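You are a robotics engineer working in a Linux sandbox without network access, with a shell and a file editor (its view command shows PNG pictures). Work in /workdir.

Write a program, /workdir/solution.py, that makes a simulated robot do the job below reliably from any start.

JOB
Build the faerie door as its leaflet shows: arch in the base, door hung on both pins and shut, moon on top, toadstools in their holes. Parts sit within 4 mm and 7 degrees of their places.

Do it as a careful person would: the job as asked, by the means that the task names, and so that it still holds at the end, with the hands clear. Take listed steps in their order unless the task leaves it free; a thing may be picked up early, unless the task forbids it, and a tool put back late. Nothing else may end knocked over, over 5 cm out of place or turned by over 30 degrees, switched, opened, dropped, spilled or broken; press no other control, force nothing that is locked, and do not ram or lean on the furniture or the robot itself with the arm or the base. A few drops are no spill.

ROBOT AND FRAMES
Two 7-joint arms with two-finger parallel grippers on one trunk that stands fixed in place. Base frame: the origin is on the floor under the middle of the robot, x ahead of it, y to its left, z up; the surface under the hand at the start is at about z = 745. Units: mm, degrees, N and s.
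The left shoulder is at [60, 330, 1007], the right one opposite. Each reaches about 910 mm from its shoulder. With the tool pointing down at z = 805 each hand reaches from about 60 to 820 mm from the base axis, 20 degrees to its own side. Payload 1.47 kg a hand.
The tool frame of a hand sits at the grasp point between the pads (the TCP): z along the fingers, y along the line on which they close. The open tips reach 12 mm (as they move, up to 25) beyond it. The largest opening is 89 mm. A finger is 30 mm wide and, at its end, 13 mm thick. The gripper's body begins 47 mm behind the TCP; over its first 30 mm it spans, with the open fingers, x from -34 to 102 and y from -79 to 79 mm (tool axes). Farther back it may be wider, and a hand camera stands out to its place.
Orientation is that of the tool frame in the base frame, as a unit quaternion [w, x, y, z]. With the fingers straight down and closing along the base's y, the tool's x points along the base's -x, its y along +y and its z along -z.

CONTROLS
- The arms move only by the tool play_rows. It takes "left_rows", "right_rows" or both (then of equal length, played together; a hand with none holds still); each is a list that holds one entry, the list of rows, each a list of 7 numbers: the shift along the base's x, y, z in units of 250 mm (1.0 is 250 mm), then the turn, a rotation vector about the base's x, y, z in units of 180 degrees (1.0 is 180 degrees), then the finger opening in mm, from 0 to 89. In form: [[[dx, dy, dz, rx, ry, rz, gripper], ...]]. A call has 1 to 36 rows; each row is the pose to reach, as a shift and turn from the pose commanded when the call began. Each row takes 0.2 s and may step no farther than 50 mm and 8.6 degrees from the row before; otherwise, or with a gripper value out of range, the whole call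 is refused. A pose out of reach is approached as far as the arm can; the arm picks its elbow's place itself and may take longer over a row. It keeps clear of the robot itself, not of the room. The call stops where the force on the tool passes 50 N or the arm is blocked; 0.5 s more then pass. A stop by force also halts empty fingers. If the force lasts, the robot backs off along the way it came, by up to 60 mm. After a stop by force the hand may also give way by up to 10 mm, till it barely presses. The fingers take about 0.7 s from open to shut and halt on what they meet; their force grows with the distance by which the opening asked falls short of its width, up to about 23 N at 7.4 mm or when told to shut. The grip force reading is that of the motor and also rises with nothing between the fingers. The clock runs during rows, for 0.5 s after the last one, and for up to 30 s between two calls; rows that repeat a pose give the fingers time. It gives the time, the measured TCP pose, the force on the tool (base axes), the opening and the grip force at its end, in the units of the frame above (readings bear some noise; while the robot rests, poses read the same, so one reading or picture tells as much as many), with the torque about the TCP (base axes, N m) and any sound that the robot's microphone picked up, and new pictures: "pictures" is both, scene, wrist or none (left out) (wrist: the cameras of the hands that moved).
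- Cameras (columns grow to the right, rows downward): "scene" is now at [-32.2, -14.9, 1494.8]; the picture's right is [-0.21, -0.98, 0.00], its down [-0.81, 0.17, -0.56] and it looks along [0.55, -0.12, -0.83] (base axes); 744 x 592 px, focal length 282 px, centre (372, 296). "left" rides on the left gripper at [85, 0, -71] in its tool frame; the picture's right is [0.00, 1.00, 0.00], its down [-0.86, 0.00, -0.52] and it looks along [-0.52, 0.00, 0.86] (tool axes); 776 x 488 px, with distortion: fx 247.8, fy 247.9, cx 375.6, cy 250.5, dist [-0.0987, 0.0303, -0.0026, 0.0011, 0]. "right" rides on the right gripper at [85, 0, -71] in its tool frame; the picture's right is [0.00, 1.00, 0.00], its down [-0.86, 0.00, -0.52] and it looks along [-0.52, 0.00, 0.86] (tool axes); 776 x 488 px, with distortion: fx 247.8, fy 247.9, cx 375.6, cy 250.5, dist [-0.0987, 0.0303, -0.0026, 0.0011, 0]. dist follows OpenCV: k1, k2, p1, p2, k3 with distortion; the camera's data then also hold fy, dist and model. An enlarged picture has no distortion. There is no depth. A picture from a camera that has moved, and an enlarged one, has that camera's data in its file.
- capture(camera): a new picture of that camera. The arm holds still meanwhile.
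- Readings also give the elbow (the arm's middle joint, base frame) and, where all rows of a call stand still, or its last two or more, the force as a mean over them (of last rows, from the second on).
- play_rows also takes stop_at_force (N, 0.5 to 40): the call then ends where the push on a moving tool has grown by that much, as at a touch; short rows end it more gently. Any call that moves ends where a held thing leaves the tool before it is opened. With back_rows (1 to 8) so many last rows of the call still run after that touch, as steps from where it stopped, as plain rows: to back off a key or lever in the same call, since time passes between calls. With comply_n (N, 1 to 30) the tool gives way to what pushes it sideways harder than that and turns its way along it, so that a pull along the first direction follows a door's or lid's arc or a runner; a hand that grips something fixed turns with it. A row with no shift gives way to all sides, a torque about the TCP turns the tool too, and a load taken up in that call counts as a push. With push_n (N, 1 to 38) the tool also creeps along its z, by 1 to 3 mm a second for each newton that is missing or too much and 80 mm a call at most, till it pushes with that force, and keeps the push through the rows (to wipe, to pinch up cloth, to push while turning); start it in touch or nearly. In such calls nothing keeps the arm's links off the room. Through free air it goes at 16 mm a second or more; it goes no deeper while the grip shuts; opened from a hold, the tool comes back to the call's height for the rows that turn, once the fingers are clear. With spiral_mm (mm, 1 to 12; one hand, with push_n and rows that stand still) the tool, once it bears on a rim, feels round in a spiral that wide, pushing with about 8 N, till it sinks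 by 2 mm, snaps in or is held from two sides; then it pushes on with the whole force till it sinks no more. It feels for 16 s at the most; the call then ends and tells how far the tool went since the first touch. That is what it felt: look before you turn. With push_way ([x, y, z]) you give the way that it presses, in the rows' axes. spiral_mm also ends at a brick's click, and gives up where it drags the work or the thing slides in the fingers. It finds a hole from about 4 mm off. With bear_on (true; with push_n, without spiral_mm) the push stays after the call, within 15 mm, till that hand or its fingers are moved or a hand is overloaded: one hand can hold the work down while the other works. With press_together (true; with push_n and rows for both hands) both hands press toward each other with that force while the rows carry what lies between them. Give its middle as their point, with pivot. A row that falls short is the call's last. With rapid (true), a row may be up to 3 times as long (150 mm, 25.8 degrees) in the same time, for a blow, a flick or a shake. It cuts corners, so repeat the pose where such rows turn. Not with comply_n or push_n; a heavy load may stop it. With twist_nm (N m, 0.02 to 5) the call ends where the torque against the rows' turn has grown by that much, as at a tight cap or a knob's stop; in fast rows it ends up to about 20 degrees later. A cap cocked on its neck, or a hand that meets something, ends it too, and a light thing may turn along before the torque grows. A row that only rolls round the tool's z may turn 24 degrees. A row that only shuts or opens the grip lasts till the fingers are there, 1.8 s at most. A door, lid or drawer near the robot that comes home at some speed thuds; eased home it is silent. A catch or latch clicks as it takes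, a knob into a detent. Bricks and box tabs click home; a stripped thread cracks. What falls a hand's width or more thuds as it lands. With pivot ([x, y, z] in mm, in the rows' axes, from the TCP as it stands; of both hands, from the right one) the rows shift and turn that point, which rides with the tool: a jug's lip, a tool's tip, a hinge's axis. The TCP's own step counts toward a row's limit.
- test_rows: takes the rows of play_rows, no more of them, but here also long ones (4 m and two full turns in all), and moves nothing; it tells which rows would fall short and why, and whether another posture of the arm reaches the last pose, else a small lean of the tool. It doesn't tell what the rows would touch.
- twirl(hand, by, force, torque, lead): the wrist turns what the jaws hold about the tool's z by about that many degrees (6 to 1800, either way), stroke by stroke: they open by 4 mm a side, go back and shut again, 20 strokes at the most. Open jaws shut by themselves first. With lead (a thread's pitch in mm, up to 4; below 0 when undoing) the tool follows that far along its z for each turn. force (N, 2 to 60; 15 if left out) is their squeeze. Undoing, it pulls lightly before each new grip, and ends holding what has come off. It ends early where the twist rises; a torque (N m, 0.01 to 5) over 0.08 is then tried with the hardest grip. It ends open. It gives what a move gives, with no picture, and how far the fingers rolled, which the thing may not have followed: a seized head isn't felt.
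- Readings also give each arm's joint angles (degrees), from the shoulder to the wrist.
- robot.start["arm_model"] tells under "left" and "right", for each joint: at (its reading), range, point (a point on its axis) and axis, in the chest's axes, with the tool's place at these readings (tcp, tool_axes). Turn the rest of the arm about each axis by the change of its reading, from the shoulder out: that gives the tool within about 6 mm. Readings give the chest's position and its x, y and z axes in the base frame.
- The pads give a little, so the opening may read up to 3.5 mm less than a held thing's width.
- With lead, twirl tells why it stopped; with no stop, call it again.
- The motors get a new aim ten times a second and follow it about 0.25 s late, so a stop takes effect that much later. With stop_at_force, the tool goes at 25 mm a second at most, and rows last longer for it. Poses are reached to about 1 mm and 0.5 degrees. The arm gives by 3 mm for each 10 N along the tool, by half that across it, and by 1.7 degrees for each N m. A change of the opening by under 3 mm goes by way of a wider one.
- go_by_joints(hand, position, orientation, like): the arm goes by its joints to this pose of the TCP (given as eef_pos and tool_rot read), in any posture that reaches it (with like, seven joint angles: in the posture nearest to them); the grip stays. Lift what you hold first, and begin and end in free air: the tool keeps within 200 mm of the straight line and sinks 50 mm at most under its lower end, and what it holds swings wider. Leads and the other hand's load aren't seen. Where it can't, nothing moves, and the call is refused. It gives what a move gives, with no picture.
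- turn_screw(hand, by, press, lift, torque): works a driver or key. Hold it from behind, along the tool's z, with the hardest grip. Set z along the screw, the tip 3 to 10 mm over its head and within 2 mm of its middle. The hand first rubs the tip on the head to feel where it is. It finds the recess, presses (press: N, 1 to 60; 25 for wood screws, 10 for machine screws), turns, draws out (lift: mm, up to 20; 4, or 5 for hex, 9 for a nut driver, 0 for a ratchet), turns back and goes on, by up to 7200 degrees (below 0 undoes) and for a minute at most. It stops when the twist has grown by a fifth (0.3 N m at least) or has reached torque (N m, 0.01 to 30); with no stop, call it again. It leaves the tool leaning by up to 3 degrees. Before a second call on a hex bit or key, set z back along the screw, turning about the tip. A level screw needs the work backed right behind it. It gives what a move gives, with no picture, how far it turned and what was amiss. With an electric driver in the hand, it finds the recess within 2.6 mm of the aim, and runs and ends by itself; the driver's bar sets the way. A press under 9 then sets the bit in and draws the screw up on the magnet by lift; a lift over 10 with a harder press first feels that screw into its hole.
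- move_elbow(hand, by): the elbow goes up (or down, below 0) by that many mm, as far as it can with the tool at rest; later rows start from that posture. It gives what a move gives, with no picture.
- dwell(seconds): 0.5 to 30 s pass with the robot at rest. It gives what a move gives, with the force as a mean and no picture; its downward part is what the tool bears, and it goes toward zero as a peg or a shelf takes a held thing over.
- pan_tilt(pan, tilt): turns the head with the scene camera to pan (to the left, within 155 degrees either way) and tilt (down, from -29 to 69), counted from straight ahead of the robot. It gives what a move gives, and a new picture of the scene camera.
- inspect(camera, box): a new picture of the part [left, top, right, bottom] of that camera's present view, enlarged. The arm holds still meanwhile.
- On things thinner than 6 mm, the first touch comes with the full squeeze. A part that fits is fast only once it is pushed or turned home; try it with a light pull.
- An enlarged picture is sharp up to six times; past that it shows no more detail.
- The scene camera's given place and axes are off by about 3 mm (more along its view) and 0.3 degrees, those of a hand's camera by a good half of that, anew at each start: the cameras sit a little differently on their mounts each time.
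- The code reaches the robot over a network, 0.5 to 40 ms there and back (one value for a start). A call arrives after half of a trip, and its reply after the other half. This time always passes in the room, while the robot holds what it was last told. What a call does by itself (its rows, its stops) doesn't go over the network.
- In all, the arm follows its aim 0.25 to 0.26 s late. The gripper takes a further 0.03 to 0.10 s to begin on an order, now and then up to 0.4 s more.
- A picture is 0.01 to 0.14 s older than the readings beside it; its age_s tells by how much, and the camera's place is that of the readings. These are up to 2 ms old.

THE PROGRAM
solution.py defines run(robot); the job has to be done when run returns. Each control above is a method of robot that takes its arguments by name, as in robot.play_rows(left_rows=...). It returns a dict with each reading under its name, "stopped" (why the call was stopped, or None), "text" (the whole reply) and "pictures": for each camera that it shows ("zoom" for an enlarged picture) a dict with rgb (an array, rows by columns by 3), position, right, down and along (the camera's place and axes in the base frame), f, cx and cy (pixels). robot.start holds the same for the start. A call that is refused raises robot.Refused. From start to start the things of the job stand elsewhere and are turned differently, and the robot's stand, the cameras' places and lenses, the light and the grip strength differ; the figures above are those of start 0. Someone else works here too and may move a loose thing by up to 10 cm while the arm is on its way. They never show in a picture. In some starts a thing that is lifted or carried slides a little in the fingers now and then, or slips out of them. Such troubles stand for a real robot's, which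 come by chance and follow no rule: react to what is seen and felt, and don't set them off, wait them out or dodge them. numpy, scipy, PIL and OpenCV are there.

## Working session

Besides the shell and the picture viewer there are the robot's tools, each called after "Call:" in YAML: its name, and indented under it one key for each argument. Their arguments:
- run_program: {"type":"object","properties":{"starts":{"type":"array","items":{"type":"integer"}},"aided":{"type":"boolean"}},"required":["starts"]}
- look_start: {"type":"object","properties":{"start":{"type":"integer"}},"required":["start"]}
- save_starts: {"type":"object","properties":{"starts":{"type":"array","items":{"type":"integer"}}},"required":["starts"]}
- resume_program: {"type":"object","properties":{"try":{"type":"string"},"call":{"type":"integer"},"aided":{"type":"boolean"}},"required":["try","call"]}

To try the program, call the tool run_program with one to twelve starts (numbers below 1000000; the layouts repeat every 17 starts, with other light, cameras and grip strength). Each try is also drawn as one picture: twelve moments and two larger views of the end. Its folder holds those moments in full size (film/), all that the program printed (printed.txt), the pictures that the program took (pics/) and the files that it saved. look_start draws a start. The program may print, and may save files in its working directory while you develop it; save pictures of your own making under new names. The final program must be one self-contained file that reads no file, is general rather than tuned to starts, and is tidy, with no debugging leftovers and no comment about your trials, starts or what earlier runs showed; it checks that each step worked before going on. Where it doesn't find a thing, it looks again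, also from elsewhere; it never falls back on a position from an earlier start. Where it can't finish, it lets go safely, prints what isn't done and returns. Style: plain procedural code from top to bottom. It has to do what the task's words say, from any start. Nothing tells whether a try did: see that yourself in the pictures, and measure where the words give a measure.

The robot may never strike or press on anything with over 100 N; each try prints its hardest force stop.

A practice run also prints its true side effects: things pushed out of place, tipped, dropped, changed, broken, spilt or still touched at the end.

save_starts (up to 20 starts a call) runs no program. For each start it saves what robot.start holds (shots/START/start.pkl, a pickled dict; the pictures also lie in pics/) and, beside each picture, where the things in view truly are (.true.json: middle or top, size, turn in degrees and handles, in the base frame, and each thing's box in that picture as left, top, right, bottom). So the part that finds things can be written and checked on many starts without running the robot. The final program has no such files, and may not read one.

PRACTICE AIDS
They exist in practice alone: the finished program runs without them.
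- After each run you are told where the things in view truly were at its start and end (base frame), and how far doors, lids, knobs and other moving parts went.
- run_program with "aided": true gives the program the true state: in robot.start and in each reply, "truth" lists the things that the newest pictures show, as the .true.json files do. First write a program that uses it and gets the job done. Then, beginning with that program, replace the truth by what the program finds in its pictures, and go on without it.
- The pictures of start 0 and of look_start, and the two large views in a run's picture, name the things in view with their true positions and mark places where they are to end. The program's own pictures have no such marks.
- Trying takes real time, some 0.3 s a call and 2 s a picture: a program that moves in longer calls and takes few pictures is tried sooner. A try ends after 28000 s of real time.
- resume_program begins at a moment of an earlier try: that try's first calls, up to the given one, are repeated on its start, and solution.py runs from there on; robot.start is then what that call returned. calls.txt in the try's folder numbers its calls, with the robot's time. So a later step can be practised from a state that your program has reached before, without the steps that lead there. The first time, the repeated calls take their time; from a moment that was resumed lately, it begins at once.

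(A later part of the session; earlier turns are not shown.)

View /workdir/runs/067_start294/film.png

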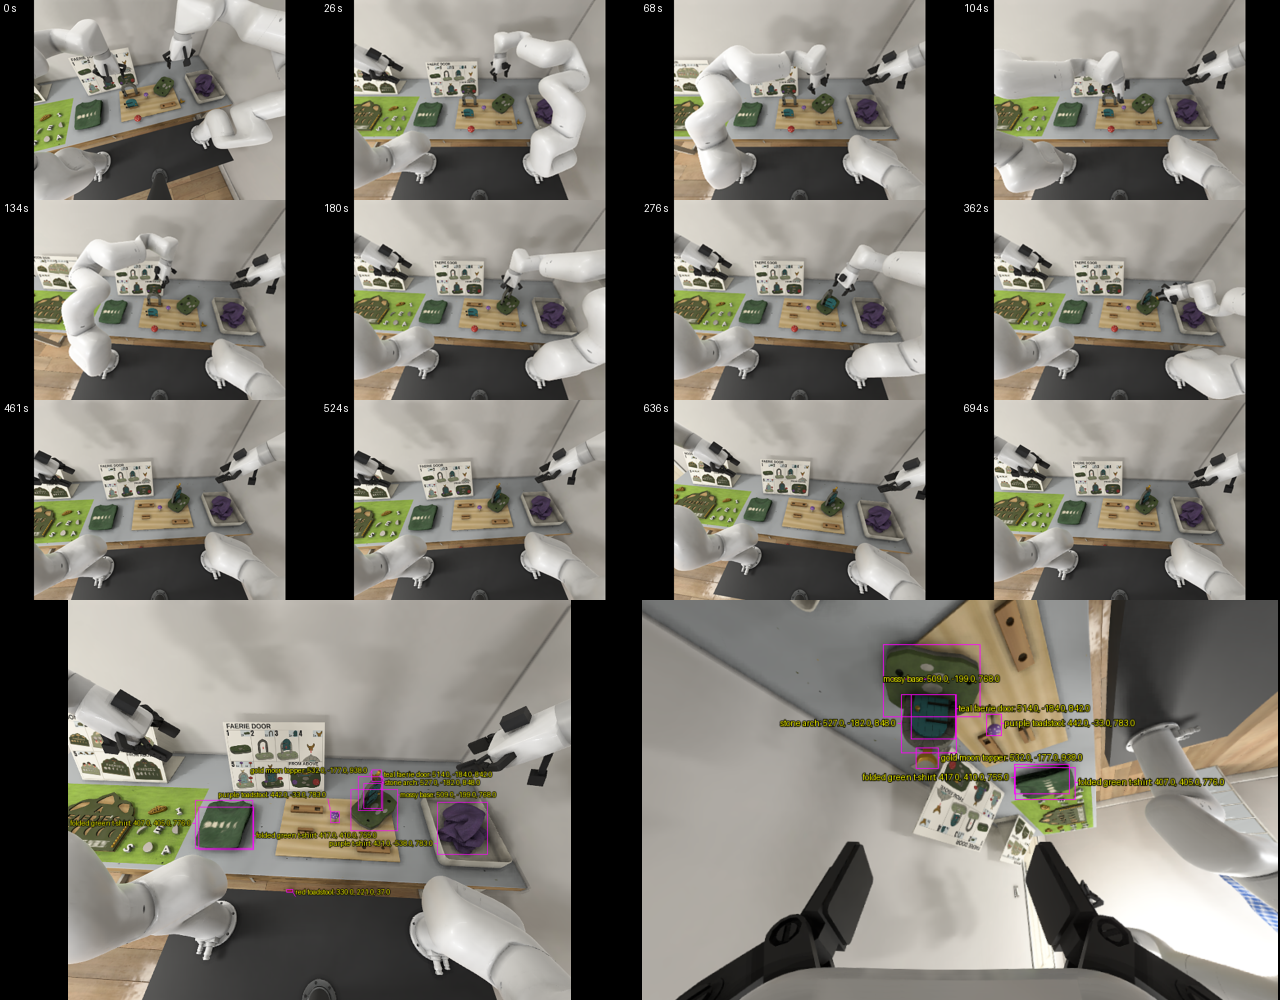

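```bash
cd /workdir && ls && wc -l dev/src/* && cat dev/mk.sh && cat dev/src/40_arms*
```

```text
__pycache__
dev
pics
runs
shots
solution.py
start0
   167 dev/src/10_geometry.py
   122 dev/src/20_shapes.py
   262 dev/src/30_vision.py
   381 dev/src/40_arms.py
   432 dev/src/50_looking.py
   359 dev/src/60_planning.py
   424 dev/src/70_job.py
   110 dev/src/90_dev.py
  2257 total
#!/bin/bash
cd /workdir
if [ "$1" = final ]; then cat dev/src/[1-7]*.py > solution.py; else cat dev/src/[1-9]*.py "$@" > solution.py; fi
python3 -m py_compile solution.py && wc -l solution.py


# ---------------------------------------------------------------- arms

HANDS = ('left', 'right')
DOWN = np.diag([-1.0, 1, -1])
# An idle hand waits here, out of the way and with its camera on the work.
PARKED = dict(left=pose((390, 400, 1170), turn(Z, -75) @ DOWN @ turn(Y, -38)),
              right=pose((370, -330, 1170), turn(Z, 55) @ DOWN @ turn(Y, -36)))
FREE_AIR = 340  # the height over the table from which a swing, which may sink on its way, meets nothing
LOWEST_JOINTS = np.array([-170, -110, -1, 42, -165, 14, -167])
HIGHEST_JOINTS = np.array([170, 110, 1, 163, 165, 160, 167])
# How near a hand may come to each thing.
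MARGINS = dict(table=0.7, board=0.7, base=1, arch=1, door=2, moon=3, red=3, purple=3, leaflet=6, tray=7,
               clutter=0, wall=0, bounds=0, unknown=0)

STATE = {}  # the robot, and its newest readings
GRIP = {}   # the opening last asked of each hand
HELD = {}   # for a hand that holds a part: its name, and its pose in the tool frame
WORLD = {}  # the pose of each thing and zone


class Setback(Exception):
    """A step did not go as planned."""


def command(control, **arguments):
    try:
        reply = getattr(STATE['robot'], control)(**arguments)
    except STATE['robot'].Refused as refusal:
        raise Setback(f'{control} was refused: {refusal}')
    STATE.update(reply)
    return reply


def tool(hand):
    w, x, y, z = STATE[hand + '_tool_rot']
    return pose(STATE[hand + '_eef_pos'], Rotation.from_quat([x, y, z, w]).as_matrix())


def joints(hand):
    return np.array(STATE[hand + '_joint angles'], float)


def other_hand(hand):
    return HANDS[hand == 'left']


def forward(hand, q):
    """The tool's pose, and a point on and the direction of each joint's axis."""
    model = STATE['arm_model'][hand]
    R, p = np.array(STATE['chest axes'], float).T, np.array(STATE['chest position'], float)
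    points, axes = [], []
    for point, axis, change in zip(np.array(model['point']), np.array(model['axis']), q - model['at']):
        points.append(R @ point + p)
        axes.append(R @ axis)
        R = R @ turn(axis, change)
        p = points[-1] - R @ point
    return pose(R @ model['tcp'] + p, R @ np.array(model['tool_axes']).T), np.array(points), np.array(axes)


def shoulder(hand):
    return STATE['chest position'] + np.array(STATE['arm_model'][hand]['point'][0]) @ STATE['chest axes']


def solve(hand, T, q):
    """Joint angles near q that bring the tool to T with the elbow upright, or None."""
    free = np.array([1, 1, 0, 1, 1, 1, 1])
    q = np.r_[q[0] + q[2], q[1] * np.cos(np.radians(q[2])), 0, q[3:]]
    for _ in range(20):
        now, points, axes = forward(hand, q)
        error = np.r_[(T[:3, 3] - now[:3, 3]) / 300, cv2.Rodrigues(T[:3, :3] @ now[:3, :3].T)[0].ravel()]
        if np.linalg.norm(error) < 0.003:
            return q
        J = np.r_[np.cross(axes, now[:3, 3] - points).T / 300, axes.T] * free
        step = J.T @ np.linalg.solve(J @ J.T + 0.002 * np.eye(6), error)
        q = q + np.degrees(step) * min(1, 0.5 / abs(step).max())
    return None


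def posture(hand, T, near=None):
    """Like solve, but within the joints' ranges, or at least no farther out of them than near."""
    if near is None:
        _, points, axes = forward(hand, np.zeros(7))
        x, y, _ = apply(T, (0, 0, -250)) - points[0]
        near = np.array([np.degrees(np.arctan2(y, x)) * axes[0, 2], 0, 0, 105, 0, 75, 0])
        now, _, axes = forward(hand, near)
        twist = now[:3, :3].T @ T[:3, :3]
        spin = np.degrees(np.arctan2(twist[1, 0] - twist[0, 1], twist[0, 0] + twist[1, 1])) * (axes[6] @ now[:3, 2])
        q = solve(hand, T, near + (0, 0, 0, 0, 0, 0, spin))
        q = q if q is None else (q + 180) % 360 - 180
    else:
        q = solve(hand, T, near)
    lowest, highest = np.minimum(LOWEST_JOINTS, near - 1), np.maximum(HIGHEST_JOINTS, near + 1)
    return q if q is not None and (q > lowest).all() and (q < highest).all() else None


def arm_balls(hand, q):
    """Centres and radii of balls that cover the forearm and wrist (eight), the foot and upper arm (three), the hand."""
    T, points, _ = forward(hand, q)
    forearm = [points[3] + share * (points[5] - points[3]) for share in np.linspace(0, 1, 6)]
    upper = [points[1] - 130 * Z, points[1], (points[1] + points[3]) / 2]
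    wrist, gripper = apply(T, [(0, 0, -265), (0, 0, -200)]), apply(T, [(0, 0, -90), (75, 0, -90), (0, 0, -10)])
    radii = np.array([80, 75, 70, 65, 65, 65, 60, 55, 65, 80, 75, 95, 45, 65])
    return np.array([*forearm, *wrist, *upper, *gripper]), radii


@lru_cache(maxsize=None)
def parked_balls(hand):
    return arm_balls(hand, posture(hand, PARKED[hand]))


def arms_gap(balls, radii, theirs, their_radii):
    """The room between two arms. The robot lets no wrist come close to the other shoulder."""
    gap = np.linalg.norm(balls[:, None] - theirs, axis=2) - radii[:, None] - their_radii
    gap[4:8, 8:11] -= 40
    return gap.min()


def room(hand, T, q, opening, load=None, ignore=(), extra=0):
    """How many mm the arm, the hand and its load have to spare, up to 25. Loose parts get an extra margin."""
    fingers, (balls, radii) = hand_shape(round(opening)), arm_balls(hand, q)
    spare = arms_gap(balls, radii, *parked_balls(other_hand(hand)))
    own = apply(T, fingers['points'])
    carried = apply(T @ load[1], SHAPES[load[0]]['points']) if load else np.zeros((0, 3))
    for name, place in WORLD.items():
        shape = SHAPES[name]
        if name in ignore or spare < 0:
            continue
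        gap = min(least_gap(shape, place, carried), (gaps(shape, apply(inverse(place), balls[:8])) - radii[:8]).min())
        if shape['radius'] < 100:
            gap = min(gap, least_gap(fingers, T, apply(place, shape['points'])))
        else:
            gap = min(gap, least_gap(shape, place, own))
        spare = min(spare, gap - MARGINS[name] - extra * (name in ('moon', 'red', 'purple')))
    return min(spare, 25.0)


def line(A, B, step=25.0, degrees=7.0):
    distance, turned = apart(A, B)
    count = int(max(distance / step, turned / degrees)) + 1
    return [between(A, B, (i + 1) / count) for i in range(count)]


def walk(trip, poses, q, wanted):
    """Tries out poses for a (hand, opening, load) trip.

    Gives the last one as a stop, with its posture and room to spare; or None where there is less room than wanted.
    """
    hand, opening, load = trip
    for T in poses:
        before, q = q, posture(hand, T, q)
        if q is None or abs(q - before).max() > 30:
            return None
        spare = room(hand, T, q, opening, load)
        if spare < wanted(T):
            return None
    return dict(T=T, q=q, spare=spare)


def tops(trip, foot, enough):
    """A stop, and the stops that the hand can rise to from it."""
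    found = [dict(foot, cost=0)]
    for inward in (0, 0.5):
        way, top = Z + inward * unit((shoulder(trip[0]) - foot['T'][:3, 3]) * (1, 1, 0)), foot
        for rise in (30, 65, 110, 160, 220, 290):
            poses = line(top['T'], shifted(foot['T'], rise * way))
            top = walk(trip, poses, top['q'], lambda T: min(foot['spare'] - 1.5, enough))
            if top is None or top['T'][2, 3] > 1200:
                break
            found.append(dict(top, cost=rise * (1 + inward)))
    return found


def straight_path(trip, a, b):
    """The straight way between two stops, or None if it is too narrow."""
    def wanted(T):
        return min([16] + [stop['spare'] - 1.5 + 0.15 * np.linalg.norm((T - stop['T'])[:3, 3]) for stop in (a, b)])
    count = int(max(apart(a['T'], b['T'])[0] / 25, abs(b['q'] - a['q']).sum() / 7)) + 1
    qs = np.linspace(a['q'], b['q'], count + 1)[1:]
    points = np.linspace(a['T'][:3, 3], b['T'][:3, 3], count + 1)[1:]
    poses = [pose(p, forward(trip[0], q)[0][:3, :3]) for p, q in zip(points[:-1], qs)] + [b['T']]
    likely = all(walk(trip, [poses[i]], qs[i], wanted) for i in {count // 2, count // 4, 3 * count // 4})
    return poses if likely and walk(trip, poses, a['q'], wanted) else None


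def path_over(trip, first, last, enough=6):
    """A low path with enough room to spare between two stops: up, across and down. None if there is none."""
    direct = min(first['spare'], last['spare']) > 6 and straight_path(trip, first, last)
    if direct:
        return direct
    pairs = product(tops(trip, first, enough), tops(trip, last, enough))
    for a, b in sorted(pairs, key=lambda pair: sum(top['cost'] - 12 * min(top['spare'], 16) for top in pair)):
        poses = straight_path(trip, a, b)
        if poses:
            return line(first['T'], a['T'], 18) + [a['T']] + poses + [b['T']] + line(b['T'], last['T'], 14)
    return None


def path_around(trip, first, last):
    """A path round things that keeps the load low and away from the table's edges. None if there is none."""
    hand, opening, (name, hold) = trip

    def underside(T):
        points = apply(T @ hold, SHAPES[name]['corners']) - WORLD['board'][:3, 3]
        return np.r_[points[:, :2].mean(axis=0), points[:, 2].min()]

    starts, ends = tops(trip, first, 6), tops(trip, last, 6)
    stops = [dict(stop, turned=0) for stop in starts] + [dict(stop, turned=1) for stop in ends]
    for turned in (0, 0.5, 1):
        q = first['q'] + turned * (last['q'] - first['q'])
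        T = forward(hand, q)[0]
        shifts = list(product(range(-150, 301, 50), range(-350, 351, 50), (42, 62, 105))) - underside(T)
        stops += [dict(T=shifted(T, shift), q=q, turned=turned) for shift in shifts]
    spots, turns = np.array([underside(stop['T']) for stop in stops]), np.array([stop['turned'] for stop in stops])
    risks = (20 + spots[:, 2]) * (1 + (((spots[:, :2] - (60, 0)) / (170, 300)) ** 2).sum(axis=1))
    turning, goal = 0.5 * apart(first['T'], last['T'])[1], len(starts)

    def costs(i):
        return (np.linalg.norm(spots - spots[i], axis=1) + turning * abs(turns - turns[i])) * (risks + risks[i]) / 2

    rest = costs(goal)
    queue, paths = sorted((cost + rest[i], cost, i, -1) for i, cost in enumerate(costs(0)[:goal])), {}
    while queue and len(paths) < 400:
        _, cost, i, before = heappop(queue)
        stop = stops[i]
        if 'spare' not in stop:
            q = posture(hand, stop['T'], stop['q'])
            spare = -1 if q is None else room(hand, stop['T'], q, opening, (name, hold))
            stop.update(q=q, spare=spare if spare >= 16 else -1)
        if i in paths or stop['spare'] < 0:
            continue
        poses = line(first['T'], stop['T'], 18) if before < 0 else straight_path(trip, stops[before], stop)
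        if poses:
            paths[i], onward = paths.get(before, []) + poses, cost + costs(i)
            if goal <= i < goal + len(ends):
                return paths[i] + line(stop['T'], last['T'], 14)
            for near in np.flatnonzero(np.linalg.norm(spots - spots[i], axis=1) < 90):
                heappush(queue, (onward[near] + rest[near], onward[near], near, i))
    return None


def route(hand, start, q0, end, q1, opening, load=None, way=path_over, **options):
    first, last = (dict(T=T, q=q, spare=room(hand, T, q, opening, load)) for T, q in ((start, q0), (end, q1)))
    return way((hand, opening, load), first, last, **options)


def play(hand, poses, opening=None, **options):
    """Moves through the poses. Gives why it stopped early, or None."""
    GRIP[hand] = GRIP[hand] if opening is None else float(opening)
    for first in range(0, len(poses), 36):
        start = tool(hand)
        rows, last = [], start
        for T in poses[first:first + 36]:
            last = line(last, T, 48, 8.4)[0]
            rows.append([*((last[:3, 3] - start[:3, 3]) / 250).tolist(),
                         *(turn_vector(last[:3, :3] @ start[:3, :3].T) / 180).tolist(), GRIP[hand]])
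        reply = command('play_rows', **{hand + '_rows': [rows]}, **options)
        empty = 'left the tool' in str(reply['stopped']) or reply[hand + '_grip_width'] < 2
        if hand in HELD and GRIP[hand] == 0 and empty:
            raise Setback(f'the {HELD.pop(hand)[0]} left the fingers')
        if reply['stopped']:
            return reply['stopped']
    return None


def follow(hand, poses, opening=None):
    stopped = play(hand, poses + 3 * poses[-1:], opening)
    distance, turned = apart(tool(hand), poses[-1])
    if stopped or distance > 8 or turned > 4:
        raise Setback(f'the {hand} arm did not get there ({stopped})')


def settle(hand, T, **options):
    """A short straight move, corrected till the tool reads T as nearly as the joints allow."""
    for _ in range(3):
        stopped = play(hand, line(tool(hand), T, 4 if options else 12, 3), **options)
        distance, turned = apart(tool(hand), T)
        if stopped or (distance < 0.8 and turned < 0.5):
            return stopped
    return None


def feel(hand, T, step, force):
    """Goes straight to T in short steps, but no farther than a touch. Gives whether it touched."""
    return bool(play(hand, line(tool(hand), T, step, 2), stop_at_force=force))


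def carry(hand, poses):
    """Follows a path by touch, as a load may slide in the fingers and meet something; then it backs off a little."""
    path = [tool(hand)] + poses
    if play(hand, poses, stop_at_force=3):
        passed = path[:max(1, np.argmin([sum(apart(tool(hand), T)) for T in path]))]
        back = next((T for T in passed[::-1] if sum(apart(tool(hand), T)) > 15), path[0])
        follow(hand, line(tool(hand), back, 6, 3))
    else:
        follow(hand, poses[-1:])


def swing(hand, T):
    """Goes to T by the joints, with the elbow upright; if no way is found, it asks once more. For free air only."""
    x, y, z, w = Rotation.from_matrix(T[:3, :3]).as_quat().tolist()
    like = posture(hand, T)
    aim = dict(position=T[:3, 3].tolist(), orientation=[w, x, y, z],
               like=(joints(hand) if like is None else like).tolist())
    try:
        command('go_by_joints', hand=hand, **aim)
    except Setback:
        command('go_by_joints', hand=hand, **aim)


def parked(hand):
    return max(apart(tool(hand), PARKED[hand])) < 10


def over_table(hand, R):
    """A pose in free air from which the hand sets out for the work."""
    return pose((440, 110 if hand == 'left' else -110, WORLD['table'][2, 3] + FREE_AIR), R)


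def way_to(hand, T, opening):
    """How the hand and its load get to T: the pose to swing out to if it is parked, and the path on; or None."""
    q1, load, start = posture(hand, T), HELD.get(hand), tool(hand)
    if q1 is None:
        return None
    if parked(hand):
        q0 = np.r_[posture(hand, over_table(hand, DOWN))[:6], q1[6]]
        start = forward(hand, q0)[0]
    else:
        q0 = solve(hand, start, joints(hand))
    ends, width = (start, joints(hand) if q0 is None else q0, T, q1), STATE[hand + '_grip_width'] if load else opening
    rolls = load and 'round' in SHAPES[load[0]]  # it would roll far after a fall
    poses = ((rolls and route(hand, *ends, width, load, path_around)) or route(hand, *ends, width, load)
             or (load and route(hand, *ends, width, load, enough=0)))
    return poses and (start, poses)


def travel(hand, T, opening=89):
    """Takes the hand and its load to T, with the other arm out of the way. Gives whether there was a clear path."""
    way = way_to(hand, T, opening)
    if way:
        park(other_hand(hand))
        if parked(hand):
            swing(hand, way[0])
        if hand in HELD:
            carry(hand, way[1])
        else:
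            follow(hand, way[1], opening)
        sag = forward(hand, posture(hand, T))[1][3, 2] - forward(hand, joints(hand))[1][3, 2]
        if sag > 35 and apart(tool(hand), T)[0] < 10:
            command('move_elbow', hand=hand, by=float(sag))
    return bool(way)


def go_up(hand):
    """Draws the hand back and takes it up into free air.

    It goes aside, best towards its shoulder, only where it would not reach or would meet the other arm.
    """
    height, theirs = WORLD['table'][2, 3] + FREE_AIR, arm_balls(other_hand(hand), joints(other_hand(hand)))
    inward = unit((shoulder(hand) - tool(hand)[:3, 3]) * (1, 1, 0))
    asides = [0 * X] + [mm * turn(Z, bearing) @ inward for mm in (10, 20, 40) for bearing in (0, 45, -45, 90, -90)]

    def strain(step):
        q = solve(hand, step, joints(hand))
        if q is None:
            return np.linalg.norm(step[:3, 3] - shoulder(hand))
        return max(0, 40 - q[3], -arms_gap(*arm_balls(hand, q), *theirs))

    for first in (-30 * tool(hand)[:3, 2], 10 * (Z + inward), 30 * inward):  # a row out of reach ends the call
        if tool(hand)[2, 3] < height - 15:
            path = line(tool(hand), shifted(tool(hand), first), 8)
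            while path[-1][2, 3] < height - 5:
                path.append(min((shifted(path[-1], 20 * Z + aside) for aside in asides), key=strain))
            play(hand, path)


def park(hand):
    if not parked(hand):
        go_up(hand)
        swing(hand, PARKED[hand])
```

```bash
cd /workdir && cat dev/src/60_planning*
```

```text
# ---------------------------------------------------------------- choosing grasps and places

# Ways to hold each part: the middle between the pads, the closing axis, the width, how far the tips best reach
# past the middle, how far the hand may lean about that axis from over the part's top, and a cost.
GRIPS = dict(arch=[((0, 0, 139), Y, 16, 24, 40, 0), ((45, 0, 65), X, 22, 9, 180, 10),
                   ((-45, 0, 62), X, 22, 9, 180, 15)],
             door=[((0, 0, 98), Y, 6, 18, 40, 0), ((0, 0, 47), X, 74, 6, 180, 10)],
             moon=[((0, 0, 7), Y, 14, 4, 120, 0), ((0, 0, 22), Y, 11, 10, 180, 6), ((0, 0, 30), X, 40, 18, 180, 6)],
             red=[((0, 0, 62.7), X, 48, 16, 180, 0), ((0, 0, 34), X, 14, 8, 180, 15)],
             purple=[((0, 0, 48), X, 36, 16, 180, 0), ((0, 0, 22), X, 10.4, 7, 180, 15)])
# The turns from upright at which each part lies still, or sinks onto its side when let go.
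LYING = dict(arch=[-90 * X, 86 * X], door=[-90 * X, 90 * X], moon=[-92 * X, 92 * X, 66 * Y, -66 * Y],
             red=[74 * X, 90 * X], purple=[74 * X, 90 * X])


@lru_cache(maxsize=None)
def grasps(name):
    """All tool poses in a part's frame that put enough of the pads on it; slack is how far short each still holds."""
    found, skin = [], SHAPES[name]['skin']
    for grip, (middle, axis, width, best_depth, most_lean, cost) in enumerate(GRIPS[name]):
        side, tip = (skin[:, :3] - middle) @ axis, fingertip(width)
        touch = (abs(abs(side) - width / 2) < 0.8) & (np.sign(side) * (skin[:, 3:6] @ axis) > 0.8)
        leans, depths, variants = range(-most_lean, most_lean + 1, 10), range(best_depth, -7, -2), []
        for lean, depth, aside in product(leans, depths, (0, -5, 5, -9, 9, -13, 13)):
            R = turn(axis, lean) @ np.array([np.cross(axis, -Z), axis, -Z]).T
            T = pose(middle + R @ (aside, 0, depth - tip), R)
            x, _, z = apply(inverse(T), skin[touch, :3]).T
            covered = ((abs(x) < 15) & (z < tip - 0.7) & (z > tip - 37)).sum()
            variants.append((T, covered, lean, depth, 0.3 * (best_depth - depth + abs(aside))))
        most = max(covered for _, covered, *_ in variants)
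        for (T, covered, lean, depth, penalty), spin in product(variants, (0, 180)):
            T = T @ pose(R=turn(Z, spin))
            hinges_unseen = name in ('arch', 'door') and T[0, 0] > 0.5
            if covered > (0.08 if name == 'door' and grip else 0.25) * most:
                found.append(dict(T=T, width=width, kind=(grip, lean, spin), slack=min(max(depth - 7, 4), 9),
                                  cost=cost + penalty + 30 * (1 - covered / most) + 12 * hinges_unseen))
    return sorted(found, key=lambda grasp: grasp['cost'])


def hung(degrees):
    """The door on its pins and opened so far, in the arch's frame."""
    return pose(HINGE_ON_ARCH, turn(Z, -degrees)) @ pose(-HINGE_ON_DOOR)


def berth(host, seat, depth, aside=(0, 0, 0), cost=0):
    """A part's seat in a host's frame. It is lowered by depth, after coming in from aside."""
    return dict(host=host, seat=seat, depth=depth, aside=np.array(aside, float), cost=cost)


def homes(name):
    """Where the leaflet has each part."""
    if name == 'arch':
        return [berth('base', pose((0, 32, 13.7)), 14.3)]
    if name == 'door':
        return [berth('arch', hung(a), 15.5, (0, -20, 0), 0.1 * abs(a - 70)) for a in range(50, 111, 10)]
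    if name == 'moon':
        return [berth('arch', pose((0, 0, 153), turn(Z, spin)), 8.5) for spin in (0, 180)]
    hole = (68, -26, 13) if name == 'red' else (-73.9, -28, 13)
    return [berth('base', pose(hole, turn(Z, spin)), 15) for spin in range(0, 360, 20)]


def surroundings(name):
    """Points on all the things but this one."""
    return np.vstack([apply(WORLD[n], SHAPES[n]['points']) for n in things_beside(name)])


def openness(name, spots):
    """How far each of some level spots is from the other things that rise over it; tall things count as nearer."""
    taken = surroundings(name) - spots[0, 2] * Z
    taken = taken[taken[:, 2] > 3]
    return (np.linalg.norm(spots[:, None, :2] - taken[:, :2], axis=2) - 0.3 * taken[:, 2]).min(axis=1)


def on_board(name, lean):
    """The roomiest spots on the board for a part that leans so, best with its top towards the robot.

    A part that can roll is also best kept far from the table's front edge.
    """
    R, spots = turn(lean), np.array(list(product(range(-170, 171, 34), range(-100, 101, 25), (9,))))
    middle, lowest = R @ SHAPES[name]['middle'], (SHAPES[name]['corners'] @ R.T)[:, 2].min()
    clear = openness(name, apply(WORLD['board'], spots)) + 0.3 * spots[:, 1] * ('round' in SHAPES[name])
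    return [berth('board', pose(spots[i], turn(Z, spin)) @ pose((-middle[0], -middle[1], -lowest), R), 0,
                  cost=0.15 * (clear.max() - clear[i]) + 6 * (1 + (turn(Z, spin) @ R)[1, 2]))
            for i in np.argsort(-clear)[:10] for spin in range(0, 360, 30)]


def stands(name):
    """Where a part can stand upright, to be taken anew."""
    if name == 'moon':
        return on_board(name, 0 * X)
    spot = dict(arch=(-130, 70, 9), door=(-130, -40, 9), red=(100, -95.2, 9), purple=(170, -95.2, 9))[name]
    spins = range(0, 360, 20 if 'round' in SHAPES[name] else 180)
    return [berth('board', pose(spot, turn(Z, spin)), 12) for spin in spins]


def beds(name, T):
    """Where a part can lie: a list of places for each way of lying, the least turn from T first."""
    leans = sorted(LYING[name], key=lambda lean: angle(turn(lean)[2], T[2, :3]))
    return [on_board(name, lean) for lean in leans]


def raised(goal, height, aside=0):
    """A part's pose at a height over the mouth of its seat."""
    return WORLD[goal['host']] @ shifted(goal['seat'], Z * (goal['depth'] + height) + aside * goal['aside'])


def freed(name, T):
    """Where a part is lifted to first: up, and the door also out from over the pins."""
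    near_pins = (name == 'door' and 'arch' in WORLD
                 and np.linalg.norm(apply(T, HINGE_ON_DOOR) - apply(WORLD['arch'], HINGE_ON_ARCH)) < 25)
    return shifted(T, 25 * Z - (20 * WORLD['arch'][:3, 1] if near_pins else 0))


def clear_of(name, grasp):
    """The tool's pose in the part's frame when drawn back till the fingers are clear of it."""
    x, _, z = apply(inverse(grasp), SHAPES[name]['points']).T
    return grasp @ pose((0, 0, z[abs(x) < 25].min() - 45))


def opened(width):
    return min(89, width + 14)


def can_pass(hand, poses, opening, **options):
    """Whether the arm can pass through all the poses with room to spare."""
    q = None
    for T in poses:
        q = posture(hand, T, q)
        if q is None or room(hand, T, q, opening, **options) < 0:
            return False
    return True


def fits_hand(name, grasp):
    """Whether nothing but the pads would touch the part."""
    points, width = apply(inverse(grasp['T']), SHAPES[name]['points']), grasp['width']
    return all(least_gap(hand_shape(round(opening)), pose((0, 0, -back)), points) > least
               for opening, back, least in ((width + 2, 0, 0.5), (opened(width), 0, 2), (opened(width), 20, 2)))


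def can_take(hand, name, T, grasp, ignore=(), extra=0):
    at, clear, options = T @ grasp['T'], T @ clear_of(name, grasp['T']), dict(ignore=(name, *ignore), extra=extra)
    return (can_pass(hand, [at, between(at, clear, 0.4), clear], opened(grasp['width']), **options)
            and can_pass(hand, [at, shifted(at, 25 * Z), freed(name, T) @ grasp['T']], grasp['width'], **options))


def can_put(hand, name, grasp, goal, ignore=(), extra=0):
    seat, options = raised(goal, -goal['depth']), dict(load=(name, inverse(grasp['T'])), extra=extra)
    coming = [raised(goal, height, aside) @ grasp['T'] for height, aside in ((5, 0), (11, 0), (11, 1), (22, 1))]
    return (can_take(hand, name, seat, grasp, ignore, extra)
            and can_pass(hand, [seat @ grasp['T']], grasp['width'], ignore=(name, goal['host'], *ignore), **options)
            and can_pass(hand, coming, grasp['width'], ignore=(name, *ignore), **options))


def lean_cost(tools):
    lean = np.degrees(np.arccos(np.clip(-tools[..., 2, 2], -1, 1)))
    return np.where(lean < 82, 0.3 * lean + 0.006 * lean ** 2, np.inf)


def stretch(hand, tools):
    """A cost for wrists very near the shoulder or far from it, above all where the arm would be nearly straight."""
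    way, axis = tools[..., :3, 3] - shoulder(hand), tools[..., :3, 2]
    distance = np.hypot((way * axis).sum(axis=-1) - 247, np.linalg.norm(np.cross(way, axis), axis=-1) - 76)
    cost = 0.04 * abs(distance - np.clip(distance, 280, 480)) + 0.3 * np.maximum(distance - 590, 0)
    return np.where(distance > 660, np.inf, cost)


def lowest_tip(T, width):
    tips = [(x, y * (width / 2 + 6), fingertip(width) - z)
            for x, z in ((-16, 2.5), (-13.5, 0), (13.5, 0), (16, 2.5)) for y in (-1, 1)]
    return apply(T, tips)[:, 2].min()


def same_poses(name):
    """The poses in which a part would look just as it does."""
    T = WORLD[name]
    if 'round' not in SHAPES[name]:
        return [T]
    level = unit(np.cross(Z, T[:3, 2]))
    T = pose(T[:3, 3], np.array([level, np.cross(T[:3, 2], level), T[:3, 2]]).T) if angle(T[:3, 2], Z) > 1 else T
    return [T @ pose(R=turn(Z, spin)) for spin in range(0, 180, 15)]


def candidate_moves(name, goals, tried):
    """The (hand, part's pose, grasp) choices that keep the tips off the ground, and each one's cost for each goal."""
    floor, seats = corners(name)[:, 2].min(), np.array([raised(goal, -goal['depth']) for goal in goals])
    mouth = seats[0, 2, 3] + goals[0]['depth'] if seats[0, 2, 2] > 0.9 else WORLD['board'][2, 3] + 9
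    choices, costs = [], []
    for T in same_poses(name):
        kinds = []
        for grasp in grasps(name):
            at, there, width = T @ grasp['T'], seats @ grasp['T'], grasp['width']
            if (at[2, 2] > -0.3 or there[0, 2, 2] > -0.1 or kinds.count(grasp['kind']) > 1
                    or lowest_tip(at, width) < floor + 0.8 or lowest_tip(there[0], width) < mouth + 1.5):
                continue
            kinds.append(grasp['kind'])
            turning = np.degrees(np.arccos(np.clip((there[:, :3, :3] * at[:3, :3]).sum(axis=(1, 2)) / 2 - 0.5, -1, 1)))
            cost = grasp['cost'] + lean_cost(at) + lean_cost(there) + 0.02 * turning + [goal['cost'] for goal in goals]
            for hand in HANDS:
                choices.append((hand, T, grasp))
                costs.append(cost + stretch(hand, at) + stretch(hand, there) + 2 * parked(hand)
                             + (0, 8, np.inf)[tried.count((name, hand, grasp['kind']))])
    return choices, np.reshape(costs, (-1, len(goals)))


def can_carry(hand, name, T, grasp, goal):
    """Whether there is a clear path for a part from T to over a goal."""
    start, end = freed(name, T) @ grasp['T'], raised(goal, 22, 1) @ grasp['T']
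    q0, q1, lying = posture(hand, start), posture(hand, end), WORLD.pop(name)
    load = name, inverse(grasp['T'])
    path = q0 is not None and q1 is not None and route(hand, start, q0, end, q1, grasp['width'], load)
    WORLD[name] = lying
    return bool(path)


def plan_move(name, goals, tried, most=500, **options):
    """The easiest hand and grasp that take a part from where it is to one of the goals, or None."""
    choices, costs = candidate_moves(name, goals, tried)
    takes, puts, routes = {}, {}, 0
    for row, column in zip(*np.unravel_index(np.argsort(costs, axis=None), costs.shape)):
        (hand, T, grasp), goal = choices[row], goals[column]
        ending = hand, id(grasp), column
        if costs[row, column] > most or len(takes) + len(puts) > 2000 or routes > 12:
            break
        if row not in takes and puts.get(ending, True):
            takes[row] = fits_hand(name, grasp) and can_take(hand, name, T, grasp, **options)
        if takes.get(row) and ending not in puts:
            puts[ending] = can_put(hand, name, grasp, goal, **options)
        if takes.get(row) and puts[ending]:
            routes += 1
            if can_carry(hand, name, T, grasp, goal):
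                WORLD[name] = T
                takes[row] = way_to(hand, T @ clear_of(name, grasp['T']), opened(grasp['width']))
                if takes[row]:
                    return hand, grasp, goal
    return None


def first_plan(name, ways, tried):
    """The plan for the first of the (goals, options) ways that has one, or None."""
    return next(filter(None, (plan_move(name, goals, tried, **options) for goals, options in ways)), None)


def ways_home(name):
    return [(homes(name), options) for options in (dict(extra=6, most=30), dict(extra=2, most=45), {})]


def ways_to_stand(name):
    return [] if standing(name) else [(stands(name), options) for options in (dict(extra=6, most=70), {})]


def ways_to_lie(name):
    return [(goals, options) for options in (dict(extra=3), {}, dict(ignore=('clutter',)))
            for goals in beds(name, WORLD[name])]


def slides(name, foot):
    """The level shifts that take a loose part freely to a more open place, and not towards the table's edge.

    Gives each with what it gains.
    """
    points, board, found = apply(WORLD[name], SHAPES[name]['points']) + 4 * Z, WORLD['board'][:3, 3], []

    def gap(shift):
        return min(least_gap(SHAPES[n], WORLD[n], points + shift, 1) for n in things_beside(name))

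    least = gap(0) - 3
    for bearing in range(0, 360, 15):
        shifts = np.outer(range(0, 81, 10), turn(Z, bearing) @ X)
        worth = openness(name, foot + shifts) - 0.2 * np.linalg.norm(foot + shifts - board, axis=1)
        free = np.cumprod([gap(s) > least and s[0] > min(-1, board[0] - 110 - foot[0]) for s in shifts])
        best = np.argmax(np.where(free, worth, -np.inf)[2:]) + 2
        if free[best] and worth[best] > worth[0]:
            found.append((shifts[best], worth[best] - worth[0]))
    return found


def shoves(name, earlier):
    """Ways to slide a loose part with the closed fingers: the hand, the tool's pose behind the part, and the shift.

    The more earlier shoves there were, the more the choice is left to chance.
    """
    points, others, fingers, options = apply(WORLD[name], SHAPES[name]['points']), surroundings(name), hand_shape(0), []
    foot = np.r_[apply(WORLD[name], SHAPES[name]['middle'])[:2], points[:, 2].min()]
    leans = [0 * X] + [lean * turn(Z, bearing) @ X for lean in (20, 40, 55) for bearing in range(0, 360, 45)]
    for (shift, gain), lean, spin in product(slides(name, foot), leans, range(0, 360, 90)):
        heading = turn(Z, np.degrees(np.arctan2(shift[1], shift[0])))
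        T = pose(foot, turn(lean) @ heading @ turn(Z, spin) @ DOWN) @ pose((0, 0, -fingertip(0)))
        cost = lean_cost(T) + 6 * (spin % 180 == 0) - gain + RANDOM.uniform(0, 15 * earlier)
        rise = foot[2] - lowest_tip(T, 0)
        options += [(cost + abs(aside) + 0.4 * height, shifted(T, heading @ (0, aside, rise + height)), shift)
                    for aside, height in product((0, -12, 12), (2.5 + 2 * (earlier % 2), 12, 22, 31))]
    for _, behind, shift in sorted(options, key=lambda option: option[0]):
        gap = least_gap(fingers, behind, points, 5)
        if gap > -1.5:
            continue
        while gap < 4.5:
            behind = shifted(behind, -max(5 - gap, 2) * unit(shift))
            gap = least_gap(fingers, behind, points, 5)
        if least_gap(fingers, behind, others, 1) < 1:
            continue
        sweep = line(behind, shifted(behind, shift + 5 * unit(shift)), 12)
        coming, going = ([T @ pose((0, 0, -back)) for back in (0, 30, 60)] for T in (behind, sweep[-1]))
        for hand in sorted(HANDS, key=lambda hand: stretch(hand, behind)):
            if can_pass(hand, coming, 0) and can_pass(hand, sweep + going, 0, ignore=(name,)):
                yield hand, behind, shift


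def standing(name):
    """Whether a part is in its rack; the moon has none, and stands on the board."""
    if name != 'moon':
        return any(sits(name, WORLD[name], goal) for goal in stands(name))
    T = inverse(WORLD['board']) @ WORLD[name]
    return T[2, 2] > 0.99 and abs(T[2, 3] - 9) < 3


def neighbours(name):
    """The parts still to come that lie loose near a part or near its place, nearest first."""
    spots = np.array([apply(WORLD[name], SHAPES[name]['middle']), raised(homes(name)[0], 0)[:3, 3]])
    later = [n for n in PARTS[PARTS.index(name) + 1:] if n in WORLD and not at_home(n)]
    distance = {n: np.linalg.norm((spots - apply(WORLD[n], SHAPES[n]['middle']))[:, :2], axis=1).min() for n in later}
    return sorted((n for n in later if distance[n] < 150), key=distance.get)


def hinders(other, name, tried):
    """Whether there would be a way to move a part if another one were not there."""
    place = WORLD.pop(other)
    plan = first_plan(name, ways_home(name)[-1:] + ways_to_stand(name)[-1:], tried)
    WORLD[other] = place
    return bool(plan)


def sits(name, T, goal):
    """Whether a part at T is in a goal's seat; beside it, the part would stand higher."""
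    seat = raised(goal, -goal['depth'])
    x, y, z = (inverse(seat) @ T)[:3, 3]
    turned = angle(T[:3, 2], seat[:3, 2]) if 'round' in SHAPES[name] else apart(T, seat)[1]
    return np.hypot(x, y) < 5 and -4 < z < 2.8 and turned < 6.5


def on_pins(T):
    """Whether the door at T would be down on both pins."""
    rings = np.outer((22, 72), Z)
    misses = apply(T, HINGE_ON_DOOR + rings) - apply(WORLD['arch'], HINGE_ON_ARCH + rings)
    return np.linalg.norm(misses, axis=1).max() < 3.8


def door_angle():
    """How far the door stands open."""
    door = inverse(WORLD['arch']) @ WORLD['door']
    return -np.degrees(np.arctan2(door[1, 0], door[0, 0]))


def at_home(name):
    if name not in WORLD or homes(name)[0]['host'] not in WORLD:
        return False
    return on_pins(WORLD[name]) if name == 'door' else any(sits(name, WORLD[name], goal) for goal in homes(name))
```

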